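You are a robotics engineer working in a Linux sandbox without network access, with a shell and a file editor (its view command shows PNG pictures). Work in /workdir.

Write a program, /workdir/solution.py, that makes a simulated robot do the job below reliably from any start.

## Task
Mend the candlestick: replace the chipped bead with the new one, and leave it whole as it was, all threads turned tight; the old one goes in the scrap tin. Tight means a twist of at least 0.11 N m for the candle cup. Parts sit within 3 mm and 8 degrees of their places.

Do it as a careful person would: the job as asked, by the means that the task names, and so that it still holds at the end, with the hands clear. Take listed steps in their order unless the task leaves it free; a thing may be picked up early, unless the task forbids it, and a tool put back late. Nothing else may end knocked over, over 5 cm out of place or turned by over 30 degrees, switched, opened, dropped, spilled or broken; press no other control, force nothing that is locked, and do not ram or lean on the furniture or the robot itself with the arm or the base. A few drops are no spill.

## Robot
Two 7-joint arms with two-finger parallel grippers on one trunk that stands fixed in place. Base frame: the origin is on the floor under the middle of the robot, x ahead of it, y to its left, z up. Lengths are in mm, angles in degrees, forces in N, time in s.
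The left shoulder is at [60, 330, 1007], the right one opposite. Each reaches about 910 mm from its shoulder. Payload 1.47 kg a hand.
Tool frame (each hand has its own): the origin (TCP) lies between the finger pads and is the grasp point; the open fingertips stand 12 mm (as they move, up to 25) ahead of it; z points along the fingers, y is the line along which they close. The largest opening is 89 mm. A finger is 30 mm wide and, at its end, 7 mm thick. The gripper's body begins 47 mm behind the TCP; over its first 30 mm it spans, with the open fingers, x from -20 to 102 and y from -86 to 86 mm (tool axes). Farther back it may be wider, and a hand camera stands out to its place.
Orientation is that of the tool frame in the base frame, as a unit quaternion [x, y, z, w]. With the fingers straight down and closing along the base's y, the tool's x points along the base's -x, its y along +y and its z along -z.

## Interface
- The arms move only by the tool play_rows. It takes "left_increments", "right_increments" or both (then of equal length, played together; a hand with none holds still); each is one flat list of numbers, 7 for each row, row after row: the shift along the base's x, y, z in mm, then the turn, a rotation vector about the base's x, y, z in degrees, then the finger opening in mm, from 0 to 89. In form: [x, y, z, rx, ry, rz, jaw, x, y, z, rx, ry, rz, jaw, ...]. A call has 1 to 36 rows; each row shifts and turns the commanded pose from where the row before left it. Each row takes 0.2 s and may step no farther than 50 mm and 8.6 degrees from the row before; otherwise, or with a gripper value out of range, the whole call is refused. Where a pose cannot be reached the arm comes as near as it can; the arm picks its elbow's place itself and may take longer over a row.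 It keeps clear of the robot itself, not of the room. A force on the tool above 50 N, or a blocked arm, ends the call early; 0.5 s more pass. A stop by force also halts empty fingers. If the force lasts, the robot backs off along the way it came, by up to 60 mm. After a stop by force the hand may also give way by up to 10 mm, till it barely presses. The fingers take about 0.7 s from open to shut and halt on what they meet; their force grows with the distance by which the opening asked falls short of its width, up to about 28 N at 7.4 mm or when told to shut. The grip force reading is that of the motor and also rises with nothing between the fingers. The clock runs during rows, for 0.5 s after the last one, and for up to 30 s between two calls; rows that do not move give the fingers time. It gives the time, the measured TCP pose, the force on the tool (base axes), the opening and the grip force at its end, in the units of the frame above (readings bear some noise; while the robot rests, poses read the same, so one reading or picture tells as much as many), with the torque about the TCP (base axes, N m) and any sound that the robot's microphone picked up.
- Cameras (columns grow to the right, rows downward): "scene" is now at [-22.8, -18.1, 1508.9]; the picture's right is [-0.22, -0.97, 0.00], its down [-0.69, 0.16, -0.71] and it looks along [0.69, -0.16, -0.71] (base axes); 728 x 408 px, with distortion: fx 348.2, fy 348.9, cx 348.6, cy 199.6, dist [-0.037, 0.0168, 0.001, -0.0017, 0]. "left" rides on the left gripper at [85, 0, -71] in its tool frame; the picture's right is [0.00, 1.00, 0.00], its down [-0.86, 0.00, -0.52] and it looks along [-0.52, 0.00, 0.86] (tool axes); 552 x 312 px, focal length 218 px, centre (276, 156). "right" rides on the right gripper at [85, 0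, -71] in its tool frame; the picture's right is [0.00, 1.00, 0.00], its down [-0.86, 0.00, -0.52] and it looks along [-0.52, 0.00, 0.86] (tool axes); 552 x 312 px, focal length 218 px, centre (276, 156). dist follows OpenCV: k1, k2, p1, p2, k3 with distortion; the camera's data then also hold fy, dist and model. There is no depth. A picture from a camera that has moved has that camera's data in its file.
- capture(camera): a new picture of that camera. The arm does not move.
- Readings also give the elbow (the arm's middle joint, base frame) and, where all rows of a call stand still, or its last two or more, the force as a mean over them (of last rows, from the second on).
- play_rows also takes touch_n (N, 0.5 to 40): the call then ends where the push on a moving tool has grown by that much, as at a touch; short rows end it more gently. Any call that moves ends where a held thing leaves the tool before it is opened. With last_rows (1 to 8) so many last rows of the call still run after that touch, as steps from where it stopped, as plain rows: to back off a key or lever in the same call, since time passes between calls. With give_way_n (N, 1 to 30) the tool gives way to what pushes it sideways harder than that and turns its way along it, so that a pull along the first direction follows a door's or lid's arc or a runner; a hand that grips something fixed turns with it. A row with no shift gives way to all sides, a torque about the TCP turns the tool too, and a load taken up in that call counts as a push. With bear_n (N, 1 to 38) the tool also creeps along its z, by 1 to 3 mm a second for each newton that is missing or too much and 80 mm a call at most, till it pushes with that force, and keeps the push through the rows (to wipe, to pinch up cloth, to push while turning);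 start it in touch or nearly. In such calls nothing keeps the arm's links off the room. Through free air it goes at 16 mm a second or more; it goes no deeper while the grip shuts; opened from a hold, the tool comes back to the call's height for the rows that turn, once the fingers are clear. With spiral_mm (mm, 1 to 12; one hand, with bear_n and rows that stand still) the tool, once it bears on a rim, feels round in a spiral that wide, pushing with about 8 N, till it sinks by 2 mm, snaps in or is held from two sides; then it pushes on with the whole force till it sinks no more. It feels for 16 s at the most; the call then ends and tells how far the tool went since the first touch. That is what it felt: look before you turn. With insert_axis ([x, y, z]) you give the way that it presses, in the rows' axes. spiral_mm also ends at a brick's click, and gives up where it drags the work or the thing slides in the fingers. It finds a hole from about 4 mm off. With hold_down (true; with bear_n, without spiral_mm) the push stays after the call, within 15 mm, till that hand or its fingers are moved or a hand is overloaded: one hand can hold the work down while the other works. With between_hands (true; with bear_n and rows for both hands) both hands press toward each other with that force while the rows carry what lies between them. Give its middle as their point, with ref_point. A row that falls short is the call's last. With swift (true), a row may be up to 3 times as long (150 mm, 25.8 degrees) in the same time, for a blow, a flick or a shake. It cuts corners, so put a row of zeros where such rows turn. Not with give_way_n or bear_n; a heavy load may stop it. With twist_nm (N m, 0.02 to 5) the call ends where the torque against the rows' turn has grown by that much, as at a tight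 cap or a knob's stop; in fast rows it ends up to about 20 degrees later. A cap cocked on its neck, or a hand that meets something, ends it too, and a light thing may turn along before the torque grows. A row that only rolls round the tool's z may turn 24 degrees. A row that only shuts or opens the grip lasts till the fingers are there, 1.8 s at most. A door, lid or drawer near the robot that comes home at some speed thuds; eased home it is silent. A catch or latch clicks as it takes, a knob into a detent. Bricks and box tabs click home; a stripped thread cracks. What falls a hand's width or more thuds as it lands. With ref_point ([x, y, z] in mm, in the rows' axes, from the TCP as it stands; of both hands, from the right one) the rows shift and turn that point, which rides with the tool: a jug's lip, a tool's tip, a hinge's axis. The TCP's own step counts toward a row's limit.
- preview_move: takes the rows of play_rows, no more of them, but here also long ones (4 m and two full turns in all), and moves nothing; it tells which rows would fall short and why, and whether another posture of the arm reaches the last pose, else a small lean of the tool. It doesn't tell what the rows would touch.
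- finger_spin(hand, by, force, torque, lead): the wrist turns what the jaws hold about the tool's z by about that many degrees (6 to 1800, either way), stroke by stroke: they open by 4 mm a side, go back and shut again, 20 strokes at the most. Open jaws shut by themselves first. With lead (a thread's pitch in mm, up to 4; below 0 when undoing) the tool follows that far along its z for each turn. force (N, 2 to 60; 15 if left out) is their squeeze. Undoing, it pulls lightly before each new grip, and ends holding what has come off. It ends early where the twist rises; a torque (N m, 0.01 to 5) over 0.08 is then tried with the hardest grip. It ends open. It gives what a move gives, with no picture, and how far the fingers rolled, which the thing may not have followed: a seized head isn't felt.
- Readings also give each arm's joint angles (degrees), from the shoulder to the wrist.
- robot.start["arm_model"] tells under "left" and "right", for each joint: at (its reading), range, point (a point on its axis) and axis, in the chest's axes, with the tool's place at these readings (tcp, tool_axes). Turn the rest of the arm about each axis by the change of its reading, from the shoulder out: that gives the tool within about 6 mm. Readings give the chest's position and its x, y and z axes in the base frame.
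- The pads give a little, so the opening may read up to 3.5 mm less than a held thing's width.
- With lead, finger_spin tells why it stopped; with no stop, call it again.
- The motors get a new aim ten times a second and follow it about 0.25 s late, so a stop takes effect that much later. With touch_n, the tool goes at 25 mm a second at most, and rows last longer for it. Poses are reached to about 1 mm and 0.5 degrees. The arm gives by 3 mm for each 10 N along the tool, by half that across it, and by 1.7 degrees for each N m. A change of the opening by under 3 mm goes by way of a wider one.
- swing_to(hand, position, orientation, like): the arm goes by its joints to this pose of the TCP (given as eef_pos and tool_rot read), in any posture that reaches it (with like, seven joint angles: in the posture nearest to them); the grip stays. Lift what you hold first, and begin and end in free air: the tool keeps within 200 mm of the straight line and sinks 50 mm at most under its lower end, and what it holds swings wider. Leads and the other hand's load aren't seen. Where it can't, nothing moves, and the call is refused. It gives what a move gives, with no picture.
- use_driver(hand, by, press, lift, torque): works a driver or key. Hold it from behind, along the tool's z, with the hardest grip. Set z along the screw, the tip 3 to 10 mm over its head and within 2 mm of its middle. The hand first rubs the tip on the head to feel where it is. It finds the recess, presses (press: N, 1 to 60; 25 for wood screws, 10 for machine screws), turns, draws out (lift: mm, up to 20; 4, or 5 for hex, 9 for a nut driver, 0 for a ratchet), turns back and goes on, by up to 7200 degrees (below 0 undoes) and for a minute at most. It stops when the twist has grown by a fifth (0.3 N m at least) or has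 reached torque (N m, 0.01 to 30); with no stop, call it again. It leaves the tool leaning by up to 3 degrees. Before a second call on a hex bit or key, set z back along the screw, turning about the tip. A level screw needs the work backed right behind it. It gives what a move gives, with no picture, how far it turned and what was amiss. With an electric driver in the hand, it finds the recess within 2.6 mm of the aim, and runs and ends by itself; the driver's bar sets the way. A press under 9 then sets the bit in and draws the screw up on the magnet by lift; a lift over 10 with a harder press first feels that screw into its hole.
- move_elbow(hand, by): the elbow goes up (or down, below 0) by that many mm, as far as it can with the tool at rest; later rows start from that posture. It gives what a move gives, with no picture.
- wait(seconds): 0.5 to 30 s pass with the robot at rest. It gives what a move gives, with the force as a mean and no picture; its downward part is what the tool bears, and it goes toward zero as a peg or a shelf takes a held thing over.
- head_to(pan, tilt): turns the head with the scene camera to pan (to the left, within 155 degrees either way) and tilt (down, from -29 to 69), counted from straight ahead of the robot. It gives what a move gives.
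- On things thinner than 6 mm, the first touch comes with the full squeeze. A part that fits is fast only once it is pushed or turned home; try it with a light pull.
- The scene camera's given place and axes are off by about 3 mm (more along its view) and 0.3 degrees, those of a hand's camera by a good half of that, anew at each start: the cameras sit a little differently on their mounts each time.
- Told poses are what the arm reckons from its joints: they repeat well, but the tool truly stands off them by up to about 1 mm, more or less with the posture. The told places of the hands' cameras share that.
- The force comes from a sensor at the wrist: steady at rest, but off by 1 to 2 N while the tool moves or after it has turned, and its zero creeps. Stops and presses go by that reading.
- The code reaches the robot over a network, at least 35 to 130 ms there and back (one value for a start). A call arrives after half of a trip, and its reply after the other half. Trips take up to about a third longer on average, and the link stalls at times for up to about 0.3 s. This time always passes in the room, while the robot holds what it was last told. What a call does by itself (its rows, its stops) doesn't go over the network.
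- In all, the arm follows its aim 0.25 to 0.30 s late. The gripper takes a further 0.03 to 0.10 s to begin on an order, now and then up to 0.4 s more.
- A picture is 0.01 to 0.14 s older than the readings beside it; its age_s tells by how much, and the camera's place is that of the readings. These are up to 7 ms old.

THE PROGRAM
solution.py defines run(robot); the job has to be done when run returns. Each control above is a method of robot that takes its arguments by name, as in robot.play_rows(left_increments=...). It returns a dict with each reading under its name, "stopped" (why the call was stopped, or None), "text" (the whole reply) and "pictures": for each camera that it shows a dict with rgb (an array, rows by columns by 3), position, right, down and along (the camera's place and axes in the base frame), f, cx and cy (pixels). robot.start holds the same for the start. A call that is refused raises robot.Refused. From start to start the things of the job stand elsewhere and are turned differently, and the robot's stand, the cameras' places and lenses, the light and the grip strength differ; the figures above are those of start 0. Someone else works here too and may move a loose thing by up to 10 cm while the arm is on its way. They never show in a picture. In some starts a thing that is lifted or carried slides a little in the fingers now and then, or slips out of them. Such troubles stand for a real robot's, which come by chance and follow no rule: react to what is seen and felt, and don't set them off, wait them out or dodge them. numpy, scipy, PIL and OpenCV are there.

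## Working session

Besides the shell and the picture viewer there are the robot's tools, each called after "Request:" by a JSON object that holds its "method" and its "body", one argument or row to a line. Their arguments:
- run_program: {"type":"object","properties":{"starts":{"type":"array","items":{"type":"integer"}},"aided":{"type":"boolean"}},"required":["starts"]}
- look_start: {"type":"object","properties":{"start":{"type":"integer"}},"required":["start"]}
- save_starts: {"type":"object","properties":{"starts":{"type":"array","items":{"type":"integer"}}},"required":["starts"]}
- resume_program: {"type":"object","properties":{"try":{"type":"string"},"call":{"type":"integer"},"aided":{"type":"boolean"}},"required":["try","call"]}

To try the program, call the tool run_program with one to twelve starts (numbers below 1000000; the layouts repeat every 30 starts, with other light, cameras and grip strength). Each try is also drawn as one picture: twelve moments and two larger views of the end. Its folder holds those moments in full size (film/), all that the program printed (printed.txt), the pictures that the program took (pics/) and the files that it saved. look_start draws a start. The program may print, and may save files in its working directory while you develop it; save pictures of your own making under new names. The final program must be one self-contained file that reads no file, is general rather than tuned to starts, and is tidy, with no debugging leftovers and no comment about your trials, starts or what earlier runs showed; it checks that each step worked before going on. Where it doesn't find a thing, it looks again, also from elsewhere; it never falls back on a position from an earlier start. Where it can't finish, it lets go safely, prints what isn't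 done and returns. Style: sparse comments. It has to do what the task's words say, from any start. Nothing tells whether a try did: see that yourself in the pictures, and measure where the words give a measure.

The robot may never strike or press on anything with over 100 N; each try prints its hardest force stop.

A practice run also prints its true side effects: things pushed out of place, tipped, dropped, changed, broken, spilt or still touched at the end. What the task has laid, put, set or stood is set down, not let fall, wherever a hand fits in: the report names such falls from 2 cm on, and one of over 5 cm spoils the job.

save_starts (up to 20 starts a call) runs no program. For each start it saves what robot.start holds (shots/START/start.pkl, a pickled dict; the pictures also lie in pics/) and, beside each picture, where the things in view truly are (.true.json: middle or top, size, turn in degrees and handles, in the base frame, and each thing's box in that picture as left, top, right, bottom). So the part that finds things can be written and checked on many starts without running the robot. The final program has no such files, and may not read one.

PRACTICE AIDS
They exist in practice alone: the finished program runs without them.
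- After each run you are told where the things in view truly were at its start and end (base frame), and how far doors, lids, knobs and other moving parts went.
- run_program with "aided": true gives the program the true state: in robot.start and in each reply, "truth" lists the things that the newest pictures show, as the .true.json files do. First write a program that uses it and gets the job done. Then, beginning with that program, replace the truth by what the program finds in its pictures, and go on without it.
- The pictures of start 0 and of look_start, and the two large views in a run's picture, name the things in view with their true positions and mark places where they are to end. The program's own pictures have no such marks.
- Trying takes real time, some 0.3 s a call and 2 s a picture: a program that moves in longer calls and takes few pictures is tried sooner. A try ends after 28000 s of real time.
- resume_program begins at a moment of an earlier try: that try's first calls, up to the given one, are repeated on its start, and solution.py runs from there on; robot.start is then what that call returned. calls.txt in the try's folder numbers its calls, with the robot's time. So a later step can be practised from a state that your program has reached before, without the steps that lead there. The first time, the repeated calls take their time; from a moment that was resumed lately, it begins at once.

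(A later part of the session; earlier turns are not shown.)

Request:
{"method": "run_program", "body": {
  "starts": [70,73,74,75,77,78,79,80],
  "aided": true
}}

```text
start 70: the program ran to its end; ended at 862 s after 499 calls; force stops 0; side effects: none; picture: runs/024_start70/film.png
truly, at the start (base frame, mm): candlestick foot middle [634.0, 90.0, 839.0], turned -39.0 degrees; large blue bead middle [634.0, 90.0, 801.0], turned -39.0 degrees; large yellow bead middle [634.0, 90.0, 823.0], turned -39.0 degrees; large red bead middle [634.0, 90.0, 843.0], turned -39.0 degrees; large yellow bead middle [634.0, 90.0, 863.0], turned -39.0 degrees; new bead middle [633.0, 212.0, 781.0], turned 62.0 degrees; brass drip dish middle [634.0, 90.0, 907.0], turned -39.0 degrees; candle cup middle [634.0, 90.0, 929.0], turned -39.0 degrees; chipped bead middle [634.0, 90.0, 885.0], turned -39.0 degrees; stick scrap top [620.0, -89.0, 764.0], turned -101.0 degrees; spare bead tray middle [648.0, 242.0, 766.0], turned -99.0 degrees
truly, at the end (base frame, mm): candlestick foot middle [635.0, 89.0, 839.0], turned 171.0 degrees; large blue bead middle [635.0, 89.0, 801.0], turned 171.0 degrees; large yellow bead middle [635.0, 89.0, 823.0], turned 171.0 degrees; large red bead middle [635.0, 89.0, 843.0], turned 171.0 degrees; large yellow bead middle [635.0, 89.0, 863.0], turned 171.0 degrees; new bead middle [634.0, 89.0, 885.0], turned -21.0 degrees; brass drip dish middle [635.0, 90.0, 907.0], turned 172.0 degrees; candle cup middle [770.0, 196.0, 774.0], turned -102.0 degrees; chipped bead middle [623.0, -86.0, 779.0], turned -179.0 degrees; stick scrap top [620.0, -89.0, 764.0], turned -101.0 degrees; candlestick leaflet middle [666.0,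 559.0, 893.0], turned -91.0 degrees; spare bead tray middle [648.0, 242.0, 766.0], turned -99.0 degrees
truly, parts that move: tape measure rewind button slides from 0 (shut) to 1 (open) mm: -0 at the start, -0 to -0 on the way, -0 at the end
(injected: candle cup row 0 of 15, t=125.8)
Setback: the candle cup slipped out of the fingers.
(injected: candle cup row 7 of 16, t=304.5)
Setback: the candle cup slipped out of the fingers.
Setback: the candle cup slipped out of the fingers.
Setback: the candle cup did not come to rest.
Setback: the candle cup did not come to rest.
Setback: the candle cup did not come to rest.
Setback: the candle cup did not come to rest.
Setback: the candle cup did not come to rest.
Setback: the candle cup did not come to rest.
Setback: the candle cup did not come to rest.
Setback: the candle cup did not come to rest.
Setback: the candle cup did not come to rest.
Setback: the candle cup did not come to rest.
Setback: the candle cup did not come to rest.
Setback: the candle cup did not come to rest.
Setback: the candle cup did not come to rest.
Setback: the candle cup did not come to rest.
Not done: the candle cup is not on the rod; the candle cup is not screwed tight.

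start 73: the program ran to its end; ended at 553 s after 300 calls; force stops 0; side effects: stick cup was dropped, not set down; stick dish was dropped, not set down; picture: runs/024_start73/film.png
truly, at the start (base frame, mm): candlestick foot middle [545.0, 15.0, 839.0], turned -92.0 degrees; large blue bead middle [545.0, 15.0, 801.0], turned -92.0 degrees; large yellow bead middle [545.0, 15.0, 823.0], turned -92.0 degrees; large red bead middle [545.0, 15.0, 843.0], turned -92.0 degrees; large yellow bead middle [545.0, 15.0, 863.0], turned -92.0 degrees; new bead middle [603.0, 108.0, 775.0], turned 91.0 degrees; brass drip dish middle [545.0, 15.0, 907.0], turned -92.0 degrees; candle cup middle [545.0, 15.0, 929.0], turned -92.0 degrees; chipped bead middle [545.0, 15.0, 885.0], turned -92.0 degrees; stick scrap top [559.0, -137.0, 764.0], turned -89.0 degrees; scrap tin middle [559.0, -137.0, 774.0], turned -89.0 degrees; spare bead tray middle [522.0, 277.0, 766.0], turned -71.0 degrees; round medallion blank middle [720.0, -255.0, 762.0], turned -90.0 degrees; polished cabochon stone middle [725.0, -170.0, 765.0], turned -90.0 degrees
truly, at the end (base frame, mm): candlestick foot middle [544.0, 14.0, 839.0], turned -92.0 degrees; large blue bead middle [544.0, 14.0, 801.0], turned -92.0 degrees; large yellow bead middle [544.0, 14.0, 823.0], turned -92.0 degrees; large red bead middle [544.0, 14.0, 843.0], turned -93.0 degrees; large yellow bead middle [544.0, 14.0, 863.0], turned -93.0 degrees; new bead middle [544.0, 13.0, 885.0], turned -4.0 degrees; brass drip dish middle [544.0, 13.0, 907.0], turned 69.0 degrees; candle cup middle [544.0, 14.0, 929.0], turned 78.0 degrees; chipped bead middle [557.0, -146.0, 779.0], turned -58.0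 degrees; stick scrap top [558.0, -140.0, 764.0], turned -91.0 degrees; spare bead tray middle [522.0, 277.0, 766.0], turned -71.0 degrees; candlestick leaflet middle [556.0, 578.0, 893.0], turned -91.0 degrees; kitchen scale tare button middle [729.0, -475.0, 779.0], slid to -0.0 (shut 0.0, open 2.0); small flowered vase middle [749.0, 303.0, 789.0], turned -150.0 degrees
truly, parts that move: packing drawer slides from 0 (shut) to 320 (open) mm: 0 at the start, 0 to 0 on the way, 0 at the end; tape measure rewind button slides from 0 (shut) to 1 (open) mm: -0 at the start, -0 to -0 on the way, -0 at the end; kitchen scale tare button slides from 0 (shut) to 2 (open) mm: -0 at the start, -0 to -0 on the way, -0 at the end
(injected: drip dish row 0 of 13, t=143.8)
Setback: the drip dish slipped out of the fingers.
Setback: the drip dish slipped out of the fingers.
(injected: candle cup row 5 of 20, t=354.5)
Setback: the candle cup slipped out of the fingers.

start 74: the program ran to its end; ended at 414 s after 222 calls; force stops 0; side effects: none; picture: runs/024_start74/film.png
truly, at the start (base frame, mm): candlestick foot middle [522.0, 86.0, 839.0], turned -57.0 degrees; large blue bead middle [522.0, 86.0, 801.0], turned -57.0 degrees; large yellow bead middle [522.0, 86.0, 823.0], turned -57.0 degrees; large red bead middle [522.0, 86.0, 843.0], turned -57.0 degrees; large yellow bead middle [522.0, 86.0, 863.0], turned -57.0 degrees; new bead middle [685.0, 87.0, 775.0], turned 60.0 degrees; brass drip dish middle [522.0, 86.0, 907.0], turned -57.0 degrees; candle cup middle [522.0, 86.0, 929.0], turned -57.0 degrees; chipped bead middle [522.0, 86.0, 885.0], turned -57.0 degrees; stick scrap top [541.0, -80.0, 764.0], turned -84.0 degrees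; scrap tin middle [541.0, -80.0, 774.0], turned -84.0 degrees
truly, at the end (base frame, mm): candlestick foot middle [521.0, 88.0, 839.0], turned -60.0 degrees; large blue bead middle [521.0, 88.0, 801.0], turned -60.0 degrees; large yellow bead middle [521.0, 88.0, 823.0], turned -61.0 degrees; large red bead middle [521.0, 88.0, 843.0], turned -61.0 degrees; large yellow bead middle [522.0, 89.0, 863.0], turned -59.0 degrees; new bead middle [521.0, 89.0, 885.0], turned -32.0 degrees; brass drip dish middle [522.0, 88.0, 907.0], turned 89.0 degrees; candle cup middle [521.0, 88.0, 929.0], turned 137.0 degrees; chipped bead middle [543.0, -103.0, 779.0], turned 159.0 degrees; stick scrap top [544.0, -106.0, 764.0], turned -97.0 degrees; spare bead tray middle [560.0, 331.0, 766.0], turned -103.0 degrees; candlestick leaflet middle [574.0, 633.0, 893.0], turned -90.0 degrees; kitchen scale tare button middle [729.0, -425.0, 779.0], slid to -0.0 (shut 0.0, open 2.0); small flowered vase middle [749.0, 353.0, 789.0], turned -150.0 degrees
truly, parts that move: packing drawer slides from 0 (shut) to 320 (open) mm: 0 at the start, 0 to 0 on the way, 0 at the end; tape measure rewind button slides from 0 (shut) to 1 (open) mm: -0 at the start, -0 to -0 on the way, -0 at the end; kitchen scale tare button slides from 0 (shut) to 2 (open) mm: -0 at the start, -0 to -0 on the way, -0 at the end
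(injected: chipped bead row 0 of 5, t=173.5)
Setback: the chipped bead slipped out of the fingers.

start 75: the program ran to its end; ended at 473 s after 257 calls; force stops 0; side effects: none; picture: runs/024_start75/film.png
truly, at the start (base frame, mm): candlestick foot middle [599.0, 88.0, 839.0], turned -90.0 degrees; large blue bead middle [599.0, 88.0, 801.0], turned -90.0 degrees; large yellow bead middle [599.0, 88.0, 823.0], turned -90.0 degrees; large red bead middle [599.0, 88.0, 843.0], turned -90.0 degrees; large yellow bead middle [599.0, 88.0, 863.0], turned -90.0 degrees; new bead middle [680.0, 260.0, 775.0], turned -118.0 degrees; brass drip dish middle [599.0, 88.0, 907.0], turned -90.0 degrees; candle cup middle [599.0, 88.0, 929.0], turned -90.0 degrees; chipped bead middle [599.0, 88.0, 885.0], turned -90.0 degrees; stick scrap top [804.0, 66.0, 764.0], turned -85.0 degrees
truly, at the end (base frame, mm): candlestick foot middle [599.0, 89.0, 839.0], turned -90.0 degrees; large blue bead middle [599.0, 89.0, 801.0], turned -90.0 degrees; large yellow bead middle [599.0, 89.0, 823.0], turned -90.0 degrees; large red bead middle [599.0, 89.0, 843.0], turned -90.0 degrees; large yellow bead middle [599.0, 89.0, 863.0], turned -94.0 degrees; new bead middle [599.0, 89.0, 885.0], turned -130.0 degrees; brass drip dish middle [599.0, 89.0, 907.0], turned 180.0 degrees; candle cup middle [599.0, 89.0, 929.0], turned -161.0 degrees; chipped bead middle [810.0, 74.0, 779.0], turned -61.0 degrees; stick scrap top [804.0, 66.0, 764.0], turned -85.0 degrees; spare bead tray middle [573.0, 298.0, 766.0], turned -81.0 degrees; candlestick leaflet middle [609.0, 618.0, 893.0], turned -87.0 degrees
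truly, parts that move: tape measure rewind button slides from 0 (shut) to 1 (open) mm: -0 at the start, -0 to -0 on the way, -0 at the end
(injected: candle cup row 12 of 21, t=120.8)
Setback: the candle cup slipped out of the fingers.
(injected: chipped bead row 0 of 6, t=187.1)
Setback: the chipped bead slipped out of the fingers.

start 77: the program ran to its end; ended at 578 s after 318 calls; force stops 0; side effects: none; picture: runs/024_start77/film.png
truly, at the start (base frame, mm): candlestick foot middle [534.0, 101.0, 839.0], turned -153.0 degrees; large blue bead middle [534.0, 101.0, 801.0], turned -153.0 degrees; large yellow bead middle [534.0, 101.0, 823.0], turned -153.0 degrees; large red bead middle [534.0, 101.0, 843.0], turned -153.0 degrees; large yellow bead middle [534.0, 101.0, 863.0], turned -153.0 degrees; new bead middle [552.0, 236.0, 781.0], turned -129.0 degrees; brass drip dish middle [534.0, 101.0, 907.0], turned -153.0 degrees; candle cup middle [534.0, 101.0, 929.0], turned -153.0 degrees; chipped bead middle [534.0, 101.0, 885.0], turned -153.0 degrees; stick scrap top [553.0, -98.0, 764.0], turned -66.0 degrees; scrap tin middle [553.0, -98.0, 774.0], turned -66.0 degrees; spare bead tray middle [538.0, 270.0, 766.0], turned -101.0 degrees
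truly, at the end (base frame, mm): candlestick foot middle [533.0, 102.0, 839.0], turned -156.0 degrees; large blue bead middle [533.0, 102.0, 801.0], turned -156.0 degrees; large yellow bead middle [533.0, 102.0, 823.0], turned -156.0 degrees; large red bead middle [533.0, 102.0, 843.0], turned -157.0 degrees; large yellow bead middle [533.0, 102.0, 863.0], turned -157.0 degrees; new bead middle [532.0, 103.0, 885.0], turned -143.0 degrees; brass drip dish middle [532.0, 103.0, 907.0], turned 167.0 degrees; candle cup middle [533.0, 102.0, 929.0], turned 27.0 degrees; chipped bead middle [554.0, -115.0, 779.0], turned -142.0 degrees; stick scrap top [558.0, -116.0, 764.0], turned -76.0 degrees; spare bead tray middle [538.0, 270.0, 766.0], turned -101.0 degrees; candlestick leaflet middle [576.0, 596.0, 893.0], turned -90.0 degrees; scrap tin middle [558.0, -116.0, 774.0], turned -76.0 degrees; glue tube cap middle [728.0, 341.0, 770.0], turned -49.0 degrees; small flowered vase middle [749.0, 303.0, 789.0], turned -150.0 degrees; glue tube cap middle [745.0, 335.0, 770.0], turned -48.0 degrees
truly, parts that move: tape measure rewind button slides from 0 (shut) to 1 (open) mm: -0 at the start, -0 to -0 on the way, -0 at the end
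(injected: chipped bead row 0 of 6, t=171.3)
Setback: the chipped bead slipped out of the fingers.
(injected: drip dish row 2 of 4, t=269.4)
Setback: the drip dish slipped out of the fingers.
Setback: the fingers did not close on the drip dish.

start 78: the program ran to its end; ended at 536 s after 363 calls; force stops 0; side effects: stick chipped was dropped, not set down; stick dish was dropped, not set down; picture: runs/024_start78/film.png
truly, at the start (base frame, mm): candlestick foot middle [680.0, -60.0, 839.0], turned -97.0 degrees; large blue bead middle [680.0, -60.0, 801.0], turned -97.0 degrees; large yellow bead middle [680.0, -60.0, 823.0], turned -97.0 degrees; large red bead middle [680.0, -60.0, 843.0], turned -97.0 degrees; large yellow bead middle [680.0, -60.0, 863.0], turned -97.0 degrees; new bead middle [629.0, 169.0, 775.0], turned -150.0 degrees; brass drip dish middle [680.0, -60.0, 907.0], turned -97.0 degrees; candle cup middle [680.0, -60.0, 929.0], turned -97.0 degrees; chipped bead middle [680.0, -60.0, 885.0], turned -97.0 degrees; stick scrap top [535.0, -140.0, 764.0], turned -102.0 degrees; scrap tin middle [535.0, -140.0, 774.0], turned -102.0 degrees
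truly, at the end (base frame, mm): candlestick foot middle [680.0, -60.0, 839.0], turned -97.0 degrees; large blue bead middle [680.0, -60.0, 801.0], turned -97.0 degrees; large yellow bead middle [680.0, -60.0, 823.0], turned -97.0 degrees; large red bead middle [679.0, -60.0, 843.0], turned -97.0 degrees; large yellow bead middle [680.0, -60.0, 863.0], turned -97.0 degrees; new bead middle [629.0, 169.0, 775.0], turned -150.0 degrees; brass drip dish middle [640.0, 0.0, 770.0], turned -109.0 degrees; candle cup middle [512.0, 11.0, 779.0], turned 18.0 degrees; chipped bead middle [172.0, -149.0, 65.0], turned 168.0 degrees; stick scrap top [521.0, -143.0, 764.0], turned -95.0 degrees; spare bead tray middle [528.0, 297.0, 766.0], turned -105.0 degrees; candlestick leaflet middle [558.0, 596.0, 893.0], turned -89.0 degrees; long beading needle middle [751.0, 314.0, 826.0], turned -153.0 degrees; long beading needle middle [752.0, 313.0, 827.0], turned -152.0 degrees; long beading needle middle [755.0, 312.0, 827.0], turned -153.0 degrees; scrap tin middle [521.0, -143.0, 774.0], turned -95.0 degrees
truly, parts that move: packing drawer slides from 0 (shut) to 320 (open) mm: 0 at the start, 0 to 0 on the way, 0 at the end
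(injected: candle cup row 0 of 20, t=119.2)
Setback: the candle cup slipped out of the fingers.
(injected: drip dish row 1 of 4, t=163.9)
Setback: the drip dish slipped out of the fingers.
(injected: chipped bead row 1 of 5, t=213.9)
Setback: the chipped bead slipped out of the fingers.
(injected: chipped bead row 1 of 3, t=262.4)
Setback: the chipped bead slipped out of the fingers.
Setback: the chipped bead is not in sight.
Setback: the chipped bead is not in sight.
Setback: the chipped bead is not in sight.
Setback: the chipped bead is not in sight.
Setback: the chipped bead is not in sight.
Setback: the chipped bead is not in sight.
Setback: the chipped bead is not in sight.
Setback: the chipped bead is not in sight.
Setback: the chipped bead is not in sight.
Setback: the chipped bead is not in sight.
Setback: the chipped bead is not in sight.
Not done: the chipped bead is not in the scrap tin; the new bead is not on the rod; the drip dish is not on the rod; the candle cup is not on the rod; the candle cup is not screwed tight.

start 79: the program ran to its end; ended at 458 s after 248 calls; force stops 0; side effects: none; picture: runs/024_start79/film.png
truly, at the start (base frame, mm): candlestick foot middle [627.0, 40.0, 839.0], turned -123.0 degrees; large blue bead middle [627.0, 40.0, 801.0], turned -123.0 degrees; large yellow bead middle [627.0, 40.0, 823.0], turned -123.0 degrees; large red bead middle [627.0, 40.0, 843.0], turned -123.0 degrees; large yellow bead middle [627.0, 40.0, 863.0], turned -123.0 degrees; new bead middle [609.0, 174.0, 775.0], turned 60.0 degrees; brass drip dish middle [627.0, 40.0, 907.0], turned -123.0 degrees; candle cup middle [627.0, 40.0, 929.0], turned -123.0 degrees; chipped bead middle [627.0, 40.0, 885.0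], turned -123.0 degrees; stick scrap top [542.0, -130.0, 764.0], turned -114.0 degrees; scrap tin middle [542.0, -130.0, 774.0], turned -114.0 degrees
truly, at the end (base frame, mm): candlestick foot middle [627.0, 36.0, 839.0], turned 61.0 degrees; large blue bead middle [627.0, 36.0, 801.0], turned 61.0 degrees; large yellow bead middle [627.0, 36.0, 823.0], turned 61.0 degrees; large red bead middle [627.0, 36.0, 843.0], turned 60.0 degrees; large yellow bead middle [627.0, 36.0, 863.0], turned 59.0 degrees; new bead middle [628.0, 35.0, 885.0], turned 61.0 degrees; brass drip dish middle [628.0, 35.0, 907.0], turned 43.0 degrees; candle cup middle [627.0, 36.0, 929.0], turned -130.0 degrees; chipped bead middle [542.0, -131.0, 779.0], turned 49.0 degrees; stick scrap top [542.0, -130.0, 764.0], turned -114.0 degrees; spare bead tray middle [532.0, 283.0, 766.0], turned -101.0 degrees; candlestick leaflet middle [566.0, 580.0, 893.0], turned -89.0 degrees; kitchen scale tare button middle [729.0, -475.0, 779.0], slid to -0.0 (shut 0.0, open 2.0); small flowered vase middle [749.0, 303.0, 789.0], turned -150.0 degrees
truly, parts that move: tape measure rewind button slides from 0 (shut) to 1 (open) mm: -0 at the start, -0 to -0 on the way, -0 at the end; packing drawer slides from 0 (shut) to 320 (open) mm: 0 at the start, 0 to 0 on the way, 0 at the end; kitchen scale tare button slides from 0 (shut) to 2 (open) mm: -0 at the start, -0 to -0 on the way, -0 at the end
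(injected: candle cup row 0 of 19, t=120.5)
Setback: the candle cup slipped out of the fingers.
(injected: drip dish row 0 of 4, t=178.8)
Setback: the drip dish slipped out of the fingers.
Setback: the chipped bead slipped out of the fingers.

start 80: the program ran to its end; ended at 491 s after 359 calls; force stops 0; side effects: stick chipped on the floor; stick chipped was dropped, not set down; picture: runs/024_start80/film.png
truly, at the start (base frame, mm): candlestick foot middle [590.0, -34.0, 839.0], turned -109.0 degrees; large blue bead middle [590.0, -34.0, 801.0], turned -109.0 degrees; large yellow bead middle [590.0, -34.0, 823.0], turned -109.0 degrees; large red bead middle [590.0, -34.0, 843.0], turned -109.0 degrees; large yellow bead middle [590.0, -34.0, 863.0], turned -109.0 degrees; new bead middle [705.0, 65.0, 775.0], turned 135.0 degrees; brass drip dish middle [590.0, -34.0, 907.0], turned -109.0 degrees; candle cup middle [590.0, -34.0, 929.0], turned -109.0 degrees; chipped bead middle [590.0, -34.0, 885.0], turned -109.0 degrees; stick scrap top [588.0, -227.0, 764.0], turned -77.0 degrees; scrap tin middle [588.0, -227.0, 774.0], turned -77.0 degrees; spare bead tray middle [569.0, 175.0, 766.0], turned -82.0 degrees
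truly, at the end (base frame, mm): candlestick foot middle [590.0, -33.0, 839.0], turned -108.0 degrees; large blue bead middle [590.0, -33.0, 801.0], turned -108.0 degrees; large yellow bead middle [590.0, -33.0, 823.0], turned -108.0 degrees; large red bead middle [590.0, -33.0, 843.0], turned -108.0 degrees; large yellow bead middle [591.0, -33.0, 863.0], turned -111.0 degrees; new bead middle [705.0, 65.0, 775.0], turned 135.0 degrees; brass drip dish middle [624.0, -59.0, 785.0], turned -110.0 degrees; candle cup middle [691.0, -102.0, 774.0], turned 67.0 degrees; chipped bead middle [554.0, -372.0, 19.0], turned -89.0 degrees; stick scrap top [590.0, -239.0, 764.0], turned -69.0 degrees; candlestick leaflet middle [602.0, 477.0, 893.0], turned -88.0 degrees; scrap tin middle [590.0, -239.0, 774.0], turned -69.0 degrees; spare bead tray middle [569.0, 175.0, 766.0], turned -82.0 degrees
(injected: candle cup row 0 of 22, t=118.2)
Setback: the candle cup slipped out of the fingers.
(injected: drip dish row 1 of 4, t=158.5)
Setback: the drip dish slipped out of the fingers.
(injected: chipped bead row 0 of 6, t=203.9)
Setback: the chipped bead slipped out of the fingers.
Setback: the chipped bead is not in sight.
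Setback: the chipped bead is not in sight.
Setback: the chipped bead is not in sight.
Setback: the chipped bead is not in sight.
Setback: the chipped bead is not in sight.
Setback: the chipped bead is not in sight.
Setback: the chipped bead is not in sight.
Setback: the chipped bead is not in sight.
Setback: the chipped bead is not in sight.
Setback: the chipped bead is not in sight.
Setback: the chipped bead is not in sight.
Setback: the chipped bead is not in sight.
Not done: the chipped bead is not in the scrap tin; the new bead is not on the rod; the drip dish is not on the rod; the candle cup is not on the rod; the candle cup is not screwed tight.
```

```bash
cd /workdir && wc -l src/*.py && cat src/00_head.py src/30_robot.py
```

```text
   65 src/00_head.py
  205 src/10_view.py
   99 src/20_find.py
   52 src/25_bench.py
  271 src/30_robot.py
  199 src/40_world.py
  586 src/50_job.py
 1477 total
"""Replace the chipped bead of a candlestick and screw its candle cup back on."""
import copy

import cv2
import numpy as np
from scipy.spatial.transform import Rotation

TABLE = 760.0
ROD_TOP = TABLE + 159
CARRY = TABLE + 215
PITCH = 1.0
UP = np.array([0.0, 0.0, 1.0])
SIDES = {"left": 1, "right": -1}

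# Turned parts as convex pieces: (colour, [(radius, height over the part's origin), ...]).
BEAD = [("teal", [(11.3, -15), (16.5, -11), (19.2, -5.5), (19.8, 0), (19.2, 5.5), (16.5, 11), (11.3, 15)])]
DISH = [("brass", [(14, -7.5), (27.5, -1.3), (27.5, 7)])]
CUP = [("brass", [(8.5, -10), (12.7, -7), (12.7, 16)]),
       ("brass", [(14, 16), (14, 19)]),
       ("brass", [(8.5, -19), (8.5, -10)])]
FOOT = [("brass", [(52, 0), (52, 9.5), (13, 22)])]
LOWER_BEADS = [(None, [(10, 26), (19, 34), (20, 41), (19, 48), (10, 56)]),
               (None, [(15, 56), (18, 77), (18, 89), (15, 110)])]


def vec(*values):
    return np.array(values, float)


def norm(v):
    return float(np.linalg.norm(v))


def unit(v):
    return np.asarray(v, float) / max(norm(v), 1e-9)


def at_height(point, z):
    return vec(point[0], point[1], z)


def apart(a, b):
    return float(np.hypot(a[0] - b[0], a[1] - b[1]))


def angle(a, b):
    return float(np.degrees(np.arccos(np.clip(unit(a) @ unit(b), -1, 1))))


def turn(axis, degrees):
    return Rotation.from_rotvec(unit(axis) * degrees, degrees=True).as_matrix()


def ramp(x, zero, one):
    return np.clip((x - zero) / (one - zero), 0, 1)


def raised(shape, height):
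    return [(colour, [(r, z + height) for r, z in profile]) for colour, profile in shape]


def box(xs, ys, zs):
    return np.array([[x, y, z] for x in xs for y in ys for z in zs], float)


class Trouble(Exception):
    """A step did not work."""


class Pose:
    """A tool pose with a level closing line: the camera toward yaw, the fingers swung that way by pitch."""

    def __init__(self, pos, yaw, pitch=0.0):
        self.pos, self.yaw, self.pitch = np.array(pos, float), yaw, pitch
        (cy, cp), (sy, sp) = np.cos(np.radians([yaw, pitch])), np.sin(np.radians([yaw, pitch]))
        self.rot = vec([cy * cp, sy, cy * sp], [sy * cp, -cy, sy * sp], [sp, 0, -cp])

    def moved(self, shift):
        return Pose(self.pos + shift, self.yaw, self.pitch)

    def raised_to(self, z):
        return self.moved(max(z - self.pos[2], 0) * UP)


def heading(v):
    return float(np.degrees(np.arctan2(v[1], v[0])))


def wrap(degrees):
    return (degrees + 180) % 360 - 180


def tip_ahead(opening):
    return 25 - 13 * (max(opening - 6, 0) / 83) ** 2


def hand_boxes(opening):
    """Fingers, knuckles, body, wrist and camera as boxes in the tool frame."""
    half = opening / 2
    boxes = [((-16, 16), sorted((s * half, s * (half + 8))), (-12, tip_ahead(opening))) for s in (1, -1)]
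    boxes += [((-16, 16), sorted((s * half, s * (half + 17))), (-30, tip_ahead(opening) - 15)) for s in (1, -1)]
    boxes += [((-18, 18), sorted((s * half, s * (half + 42))), (-80, -30)) for s in (1, -1)]
    return boxes + [((-25, 35), (-55, 55), (-100, -47)), ((-45, 45), (-45, 45), (-260, -100)),
                    ((30, 102), (-24, 24), (-105, -47))]


def hand_points(opening):
    return np.vstack([box(*(np.linspace(low, high, int((high - low) / 14) + 2) for low, high in spans))
                      for spans in hand_boxes(opening)])


class Chain:
    """Kinematics of one arm in the base frame."""

    def __init__(self, model, chest, chest_axes):
        frame = np.array(chest_axes, float).T
        self.zero = np.array(model["at"], float)
        self.low, self.high = np.array(model["range"], float).T
        self.points = np.array(model["point"], float) @ frame.T + chest
        self.axes = np.array([unit(a) for a in model["axis"]]) @ frame.T
        self.tcp = frame @ model["tcp"] + chest
        self.rot = frame @ np.array(model["tool_axes"], float).T

    def forward(self, joints):
        turns = Rotation.from_rotvec(self.axes * (joints - self.zero)[:, None], degrees=True).as_matrix()
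        rot, shift, points, axes = np.eye(3), np.zeros(3), [], []
        for point, axis, step in zip(self.points, self.axes, turns):
            points.append(rot @ point + shift)
            axes.append(rot @ axis)
            shift, rot = shift + rot @ (point - step @ point), rot @ step
        return rot @ self.tcp + shift, rot @ self.rot, np.array(points), np.array(axes)

    def inverse(self, pos, rot, joints):
        """Joint angles for a pose with the elbow up and some room to every limit, or None."""
        joints, free = np.array(joints, float), [0, 1, 3, 4, 5, 6]
        for _ in range(40):
            now, now_rot, points, axes = self.forward(joints)
            miss = np.append(pos - now, 300 * Rotation.from_matrix(rot @ now_rot.T).as_rotvec())
            if norm(miss) < 1:
                return joints
            slopes = np.vstack([np.cross(axes, now - points).T, 300 * axes.T])[:, free]
            step = np.degrees(slopes.T @ np.linalg.solve(slopes @ slopes.T + 100 * np.eye(6), miss))
            joints[free] += step * min(1, 20 / np.abs(step).max())
            joints = np.clip(joints, self.low + 12, self.high - 12)
        return None


class Hand:
    """One arm: its readings, its moves and the part that it holds."""

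    STRETCH = 647

    def __init__(self, rig, side):
        self.rig, self.side, self.sign = rig, side, SIDES[side]
        self.chain = Chain(rig.state["arm_model"][side], np.array(rig.state["chest position"]), rig.state["chest axes"])
        self.shoulder = self.chain.points[0]
        self.rest = Pose(self.shoulder + [430, 0, 130], -90 * self.sign)
        self.camera = np.zeros(6)
        self.jaw = 89.0
        self.part = None

    def read(self, name):
        return np.array(self.rig.state[f"{self.side}_{name}"], float)

    @property
    def pos(self):
        return self.read("eef_pos")

    @property
    def rot(self):
        return Rotation.from_quat(self.read("tool_rot")).as_matrix()

    @property
    def pose(self):
        rot = self.rot
        return Pose(self.pos, heading(rot[:, 1]) + 90, float(np.degrees(np.arctan2(rot[2, 0], -rot[2, 2]))))

    @property
    def width(self):
        return float(self.read("grip_width"))

    @property
    def level(self):
        """The height for going across, with room for a load that slides."""
        return CARRY + (12 if self.part else 0)

    def bearing(self, pos):
        return heading(pos - self.shoulder)

    def roll(self, pose):
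        """The pose's yaw counted from the middle of the wrist's range."""
        return wrap(pose.yaw - self.bearing(pose.pos))

    def stretch(self, pose):
        z = pose.rot[:, 2]
        out = pose.pos - 247 * z - self.shoulder
        return norm(out - 76 * unit(out - z * (out @ z)))

    def posture(self, pose):
        seed = [-self.sign * self.bearing(pose.pos), 25, 0, 85, 0, 70 - pose.pitch, self.sign * self.roll(pose)]
        return self.chain.inverse(pose.pos, pose.rot, seed)

    def forearm(self, pose):
        """Points from elbow to wrist for a pose, or None where the arm cannot take it."""
        joints = self.posture(pose)
        if joints is None:
            return None
        elbow, wrist = self.chain.forward(joints)[2][[3, 5]]
        return np.linspace(elbow, wrist, 16) if wrist[2] > TABLE + 65 else None

    def raise_elbow(self):
        if abs(self.read("joint angles")[2]) > 30:
            self.rig.call("move_elbow", hand=self.side, by=200)

    def bodies(self, own_camera):
        """Convex pieces of this arm that may hide something from a camera."""
        pos, rot = self.pos, self.rot
        pieces = [pos + box(*b) @ rot.T for b in hand_boxes(self.width)]
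        if own_camera:
            return pieces[:6]
        points = self.chain.forward(self.read("joint angles"))[2]
        joints, cube = [points[1], points[3], points[5], pos - 250 * rot[:, 2]], box(*[(-55, 55)] * 3)
        return pieces + [np.vstack([a + cube, b + cube]) for a, b in zip(joints, joints[1:])]

    def past_load(self, view):
        """See how the held part sits, and give the view without it."""
        if not self.part:
            return view
        self.part.follow_slide(view, self.pos, self.rot)
        return view.without(self.part.shape, self.pos + self.rot @ self.part.held,
                            axes_about(self.rot @ self.part.held_axis))

    def within_reach(self, pose):
        inward = unit(at_height(self.shoulder - pose.pos, 0))
        for _ in range(6):
            pose = pose.moved(max(self.stretch(pose) - self.STRETCH, 0) * inward)
        return pose

    def play(self, rows, **options):
        """Play rows of shifts and turns; tell whether something ended them early."""
        for first in range(0, len(rows), 36):
            flat = [float(v) for row in rows[first:first + 36] for v in (*row, self.jaw)]
            stopped = self.rig.call("play_rows", **{f"{self.side}_increments": flat}, **options)["stopped"]
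            if self.part and self.width < self.part.width / 2:
                raise Trouble(f"the {self.lose().name} slipped out of the fingers")
            if stopped and ("blocked" in stopped or "limit" in stopped):
                raise Trouble(f"the {self.side} arm met something")
            if stopped:
                return True
        return False

    def between(self, start, goal, step):
        """Poses on the straight way to the goal, a row apart, with the wrist kept in its range."""
        shift, tilt = goal.pos - start.pos, goal.pitch - start.pitch
        spin = self.roll(goal) + self.bearing(goal.pos) - self.roll(start) - self.bearing(start.pos)
        count = int(np.ceil(max(norm(shift) / step, np.hypot(spin, tilt) / 7.5, 0.5)))
        return [self.within_reach(Pose(start.pos + share * shift, start.yaw + share * spin, start.pitch + share * tilt))
                for share in np.arange(1, count) / count] + [goal]

    def go(self, *goals, step=36):
        """Move through free air."""
        rows, last, rot = [], self.pose, self.rot
        for goal in goals:
            for pose in self.between(last, goal, step):
                rows.append([*(pose.pos - last.pos), *Rotation.from_matrix(pose.rot @ rot.T).as_rotvec(degrees=True)])
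                last, rot = pose, pose.rot
        self.play(rows)
        if norm(self.pos - last.pos) > 12 or angle(self.rot[:, 0], rot[:, 0]) > 6:
            raise Trouble(f"the {self.side} hand did not get to its aim")

    def spin(self, degrees, shift=(0, 0, 0), about=None, step=22, **options):
        """Roll the upright tool about the vertical through its fingers or through a point close by."""
        arm = np.zeros(3) if about is None else at_height(self.pos - about, 0)
        count = int(np.ceil(max(abs(degrees) / step, (norm(shift) + norm(arm * np.radians(degrees))) / 0.8, 0.5)))
        path = np.array([turn(UP, share * degrees) @ arm + share * np.array(shift)
                         for share in np.linspace(0, 1, count + 1)])
        return self.play([[*move, 0, 0, degrees / count] for move in np.diff(path, axis=0)], **options)

    def spin_to(self, roll, pos):
        if angle(self.rot[:, 2], -UP) > 1.2:
            self.go(Pose(pos, self.pose.yaw))
        self.spin(roll - self.roll(self.pose), pos - self.pos)

    def settle(self, pos):
        if apart(pos, self.pos) > 1 or abs(pos[2] - self.pos[2]) > 2:
            self.slide(pos - self.pos, 10)

    def slide(self, shift, step, **options):
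        count = int(np.ceil(max(norm(shift) / step, 0.5)))
        return self.play([[*np.divide(shift, count), 0, 0, 0]] * count, **options)

    def feel(self, z, step=1.5, push=3.0, **options):
        """Go up or down to a height; tell whether something resisted twice at the same place."""
        for again in range(6):
            before = self.pos[2]
            if not self.slide((z - before) * UP, step, touch_n=push, **options):
                return False
            if again and abs(self.pos[2] - before) < 1:
                break
            step = min(step, 2)
        return True

    def grip(self, opening):
        self.jaw = float(np.clip(opening, 0, 89))
        self.play([[0] * 6])

    def lose(self):
        part, self.part = self.part, None
        part.place, part.seen = at_height(self.pos, TABLE + part.half), False
        return part

    def release(self, gap=14):
        self.part = None
        self.grip(self.width + gap)


class Rig:
    """The robot with its newest readings."""

    def __init__(self, robot):
        self.robot, self.state = robot, dict(robot.start)
        self.hands = {side: Hand(self, side) for side in SIDES}

    def call(self, name, **arguments):
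        reply = getattr(self.robot, name)(**arguments)
        self.state.update(reply)
        return reply

    def view(self, camera, picture):
        bodies = [body for side, hand in self.hands.items() for body in hand.bodies(side == camera)]
        return View(picture, bodies, self.hands[camera].camera if camera in self.hands else np.zeros(6))

    def look(self, camera):
        return self.view(camera, self.call("capture", camera=camera)["pictures"][camera])
```

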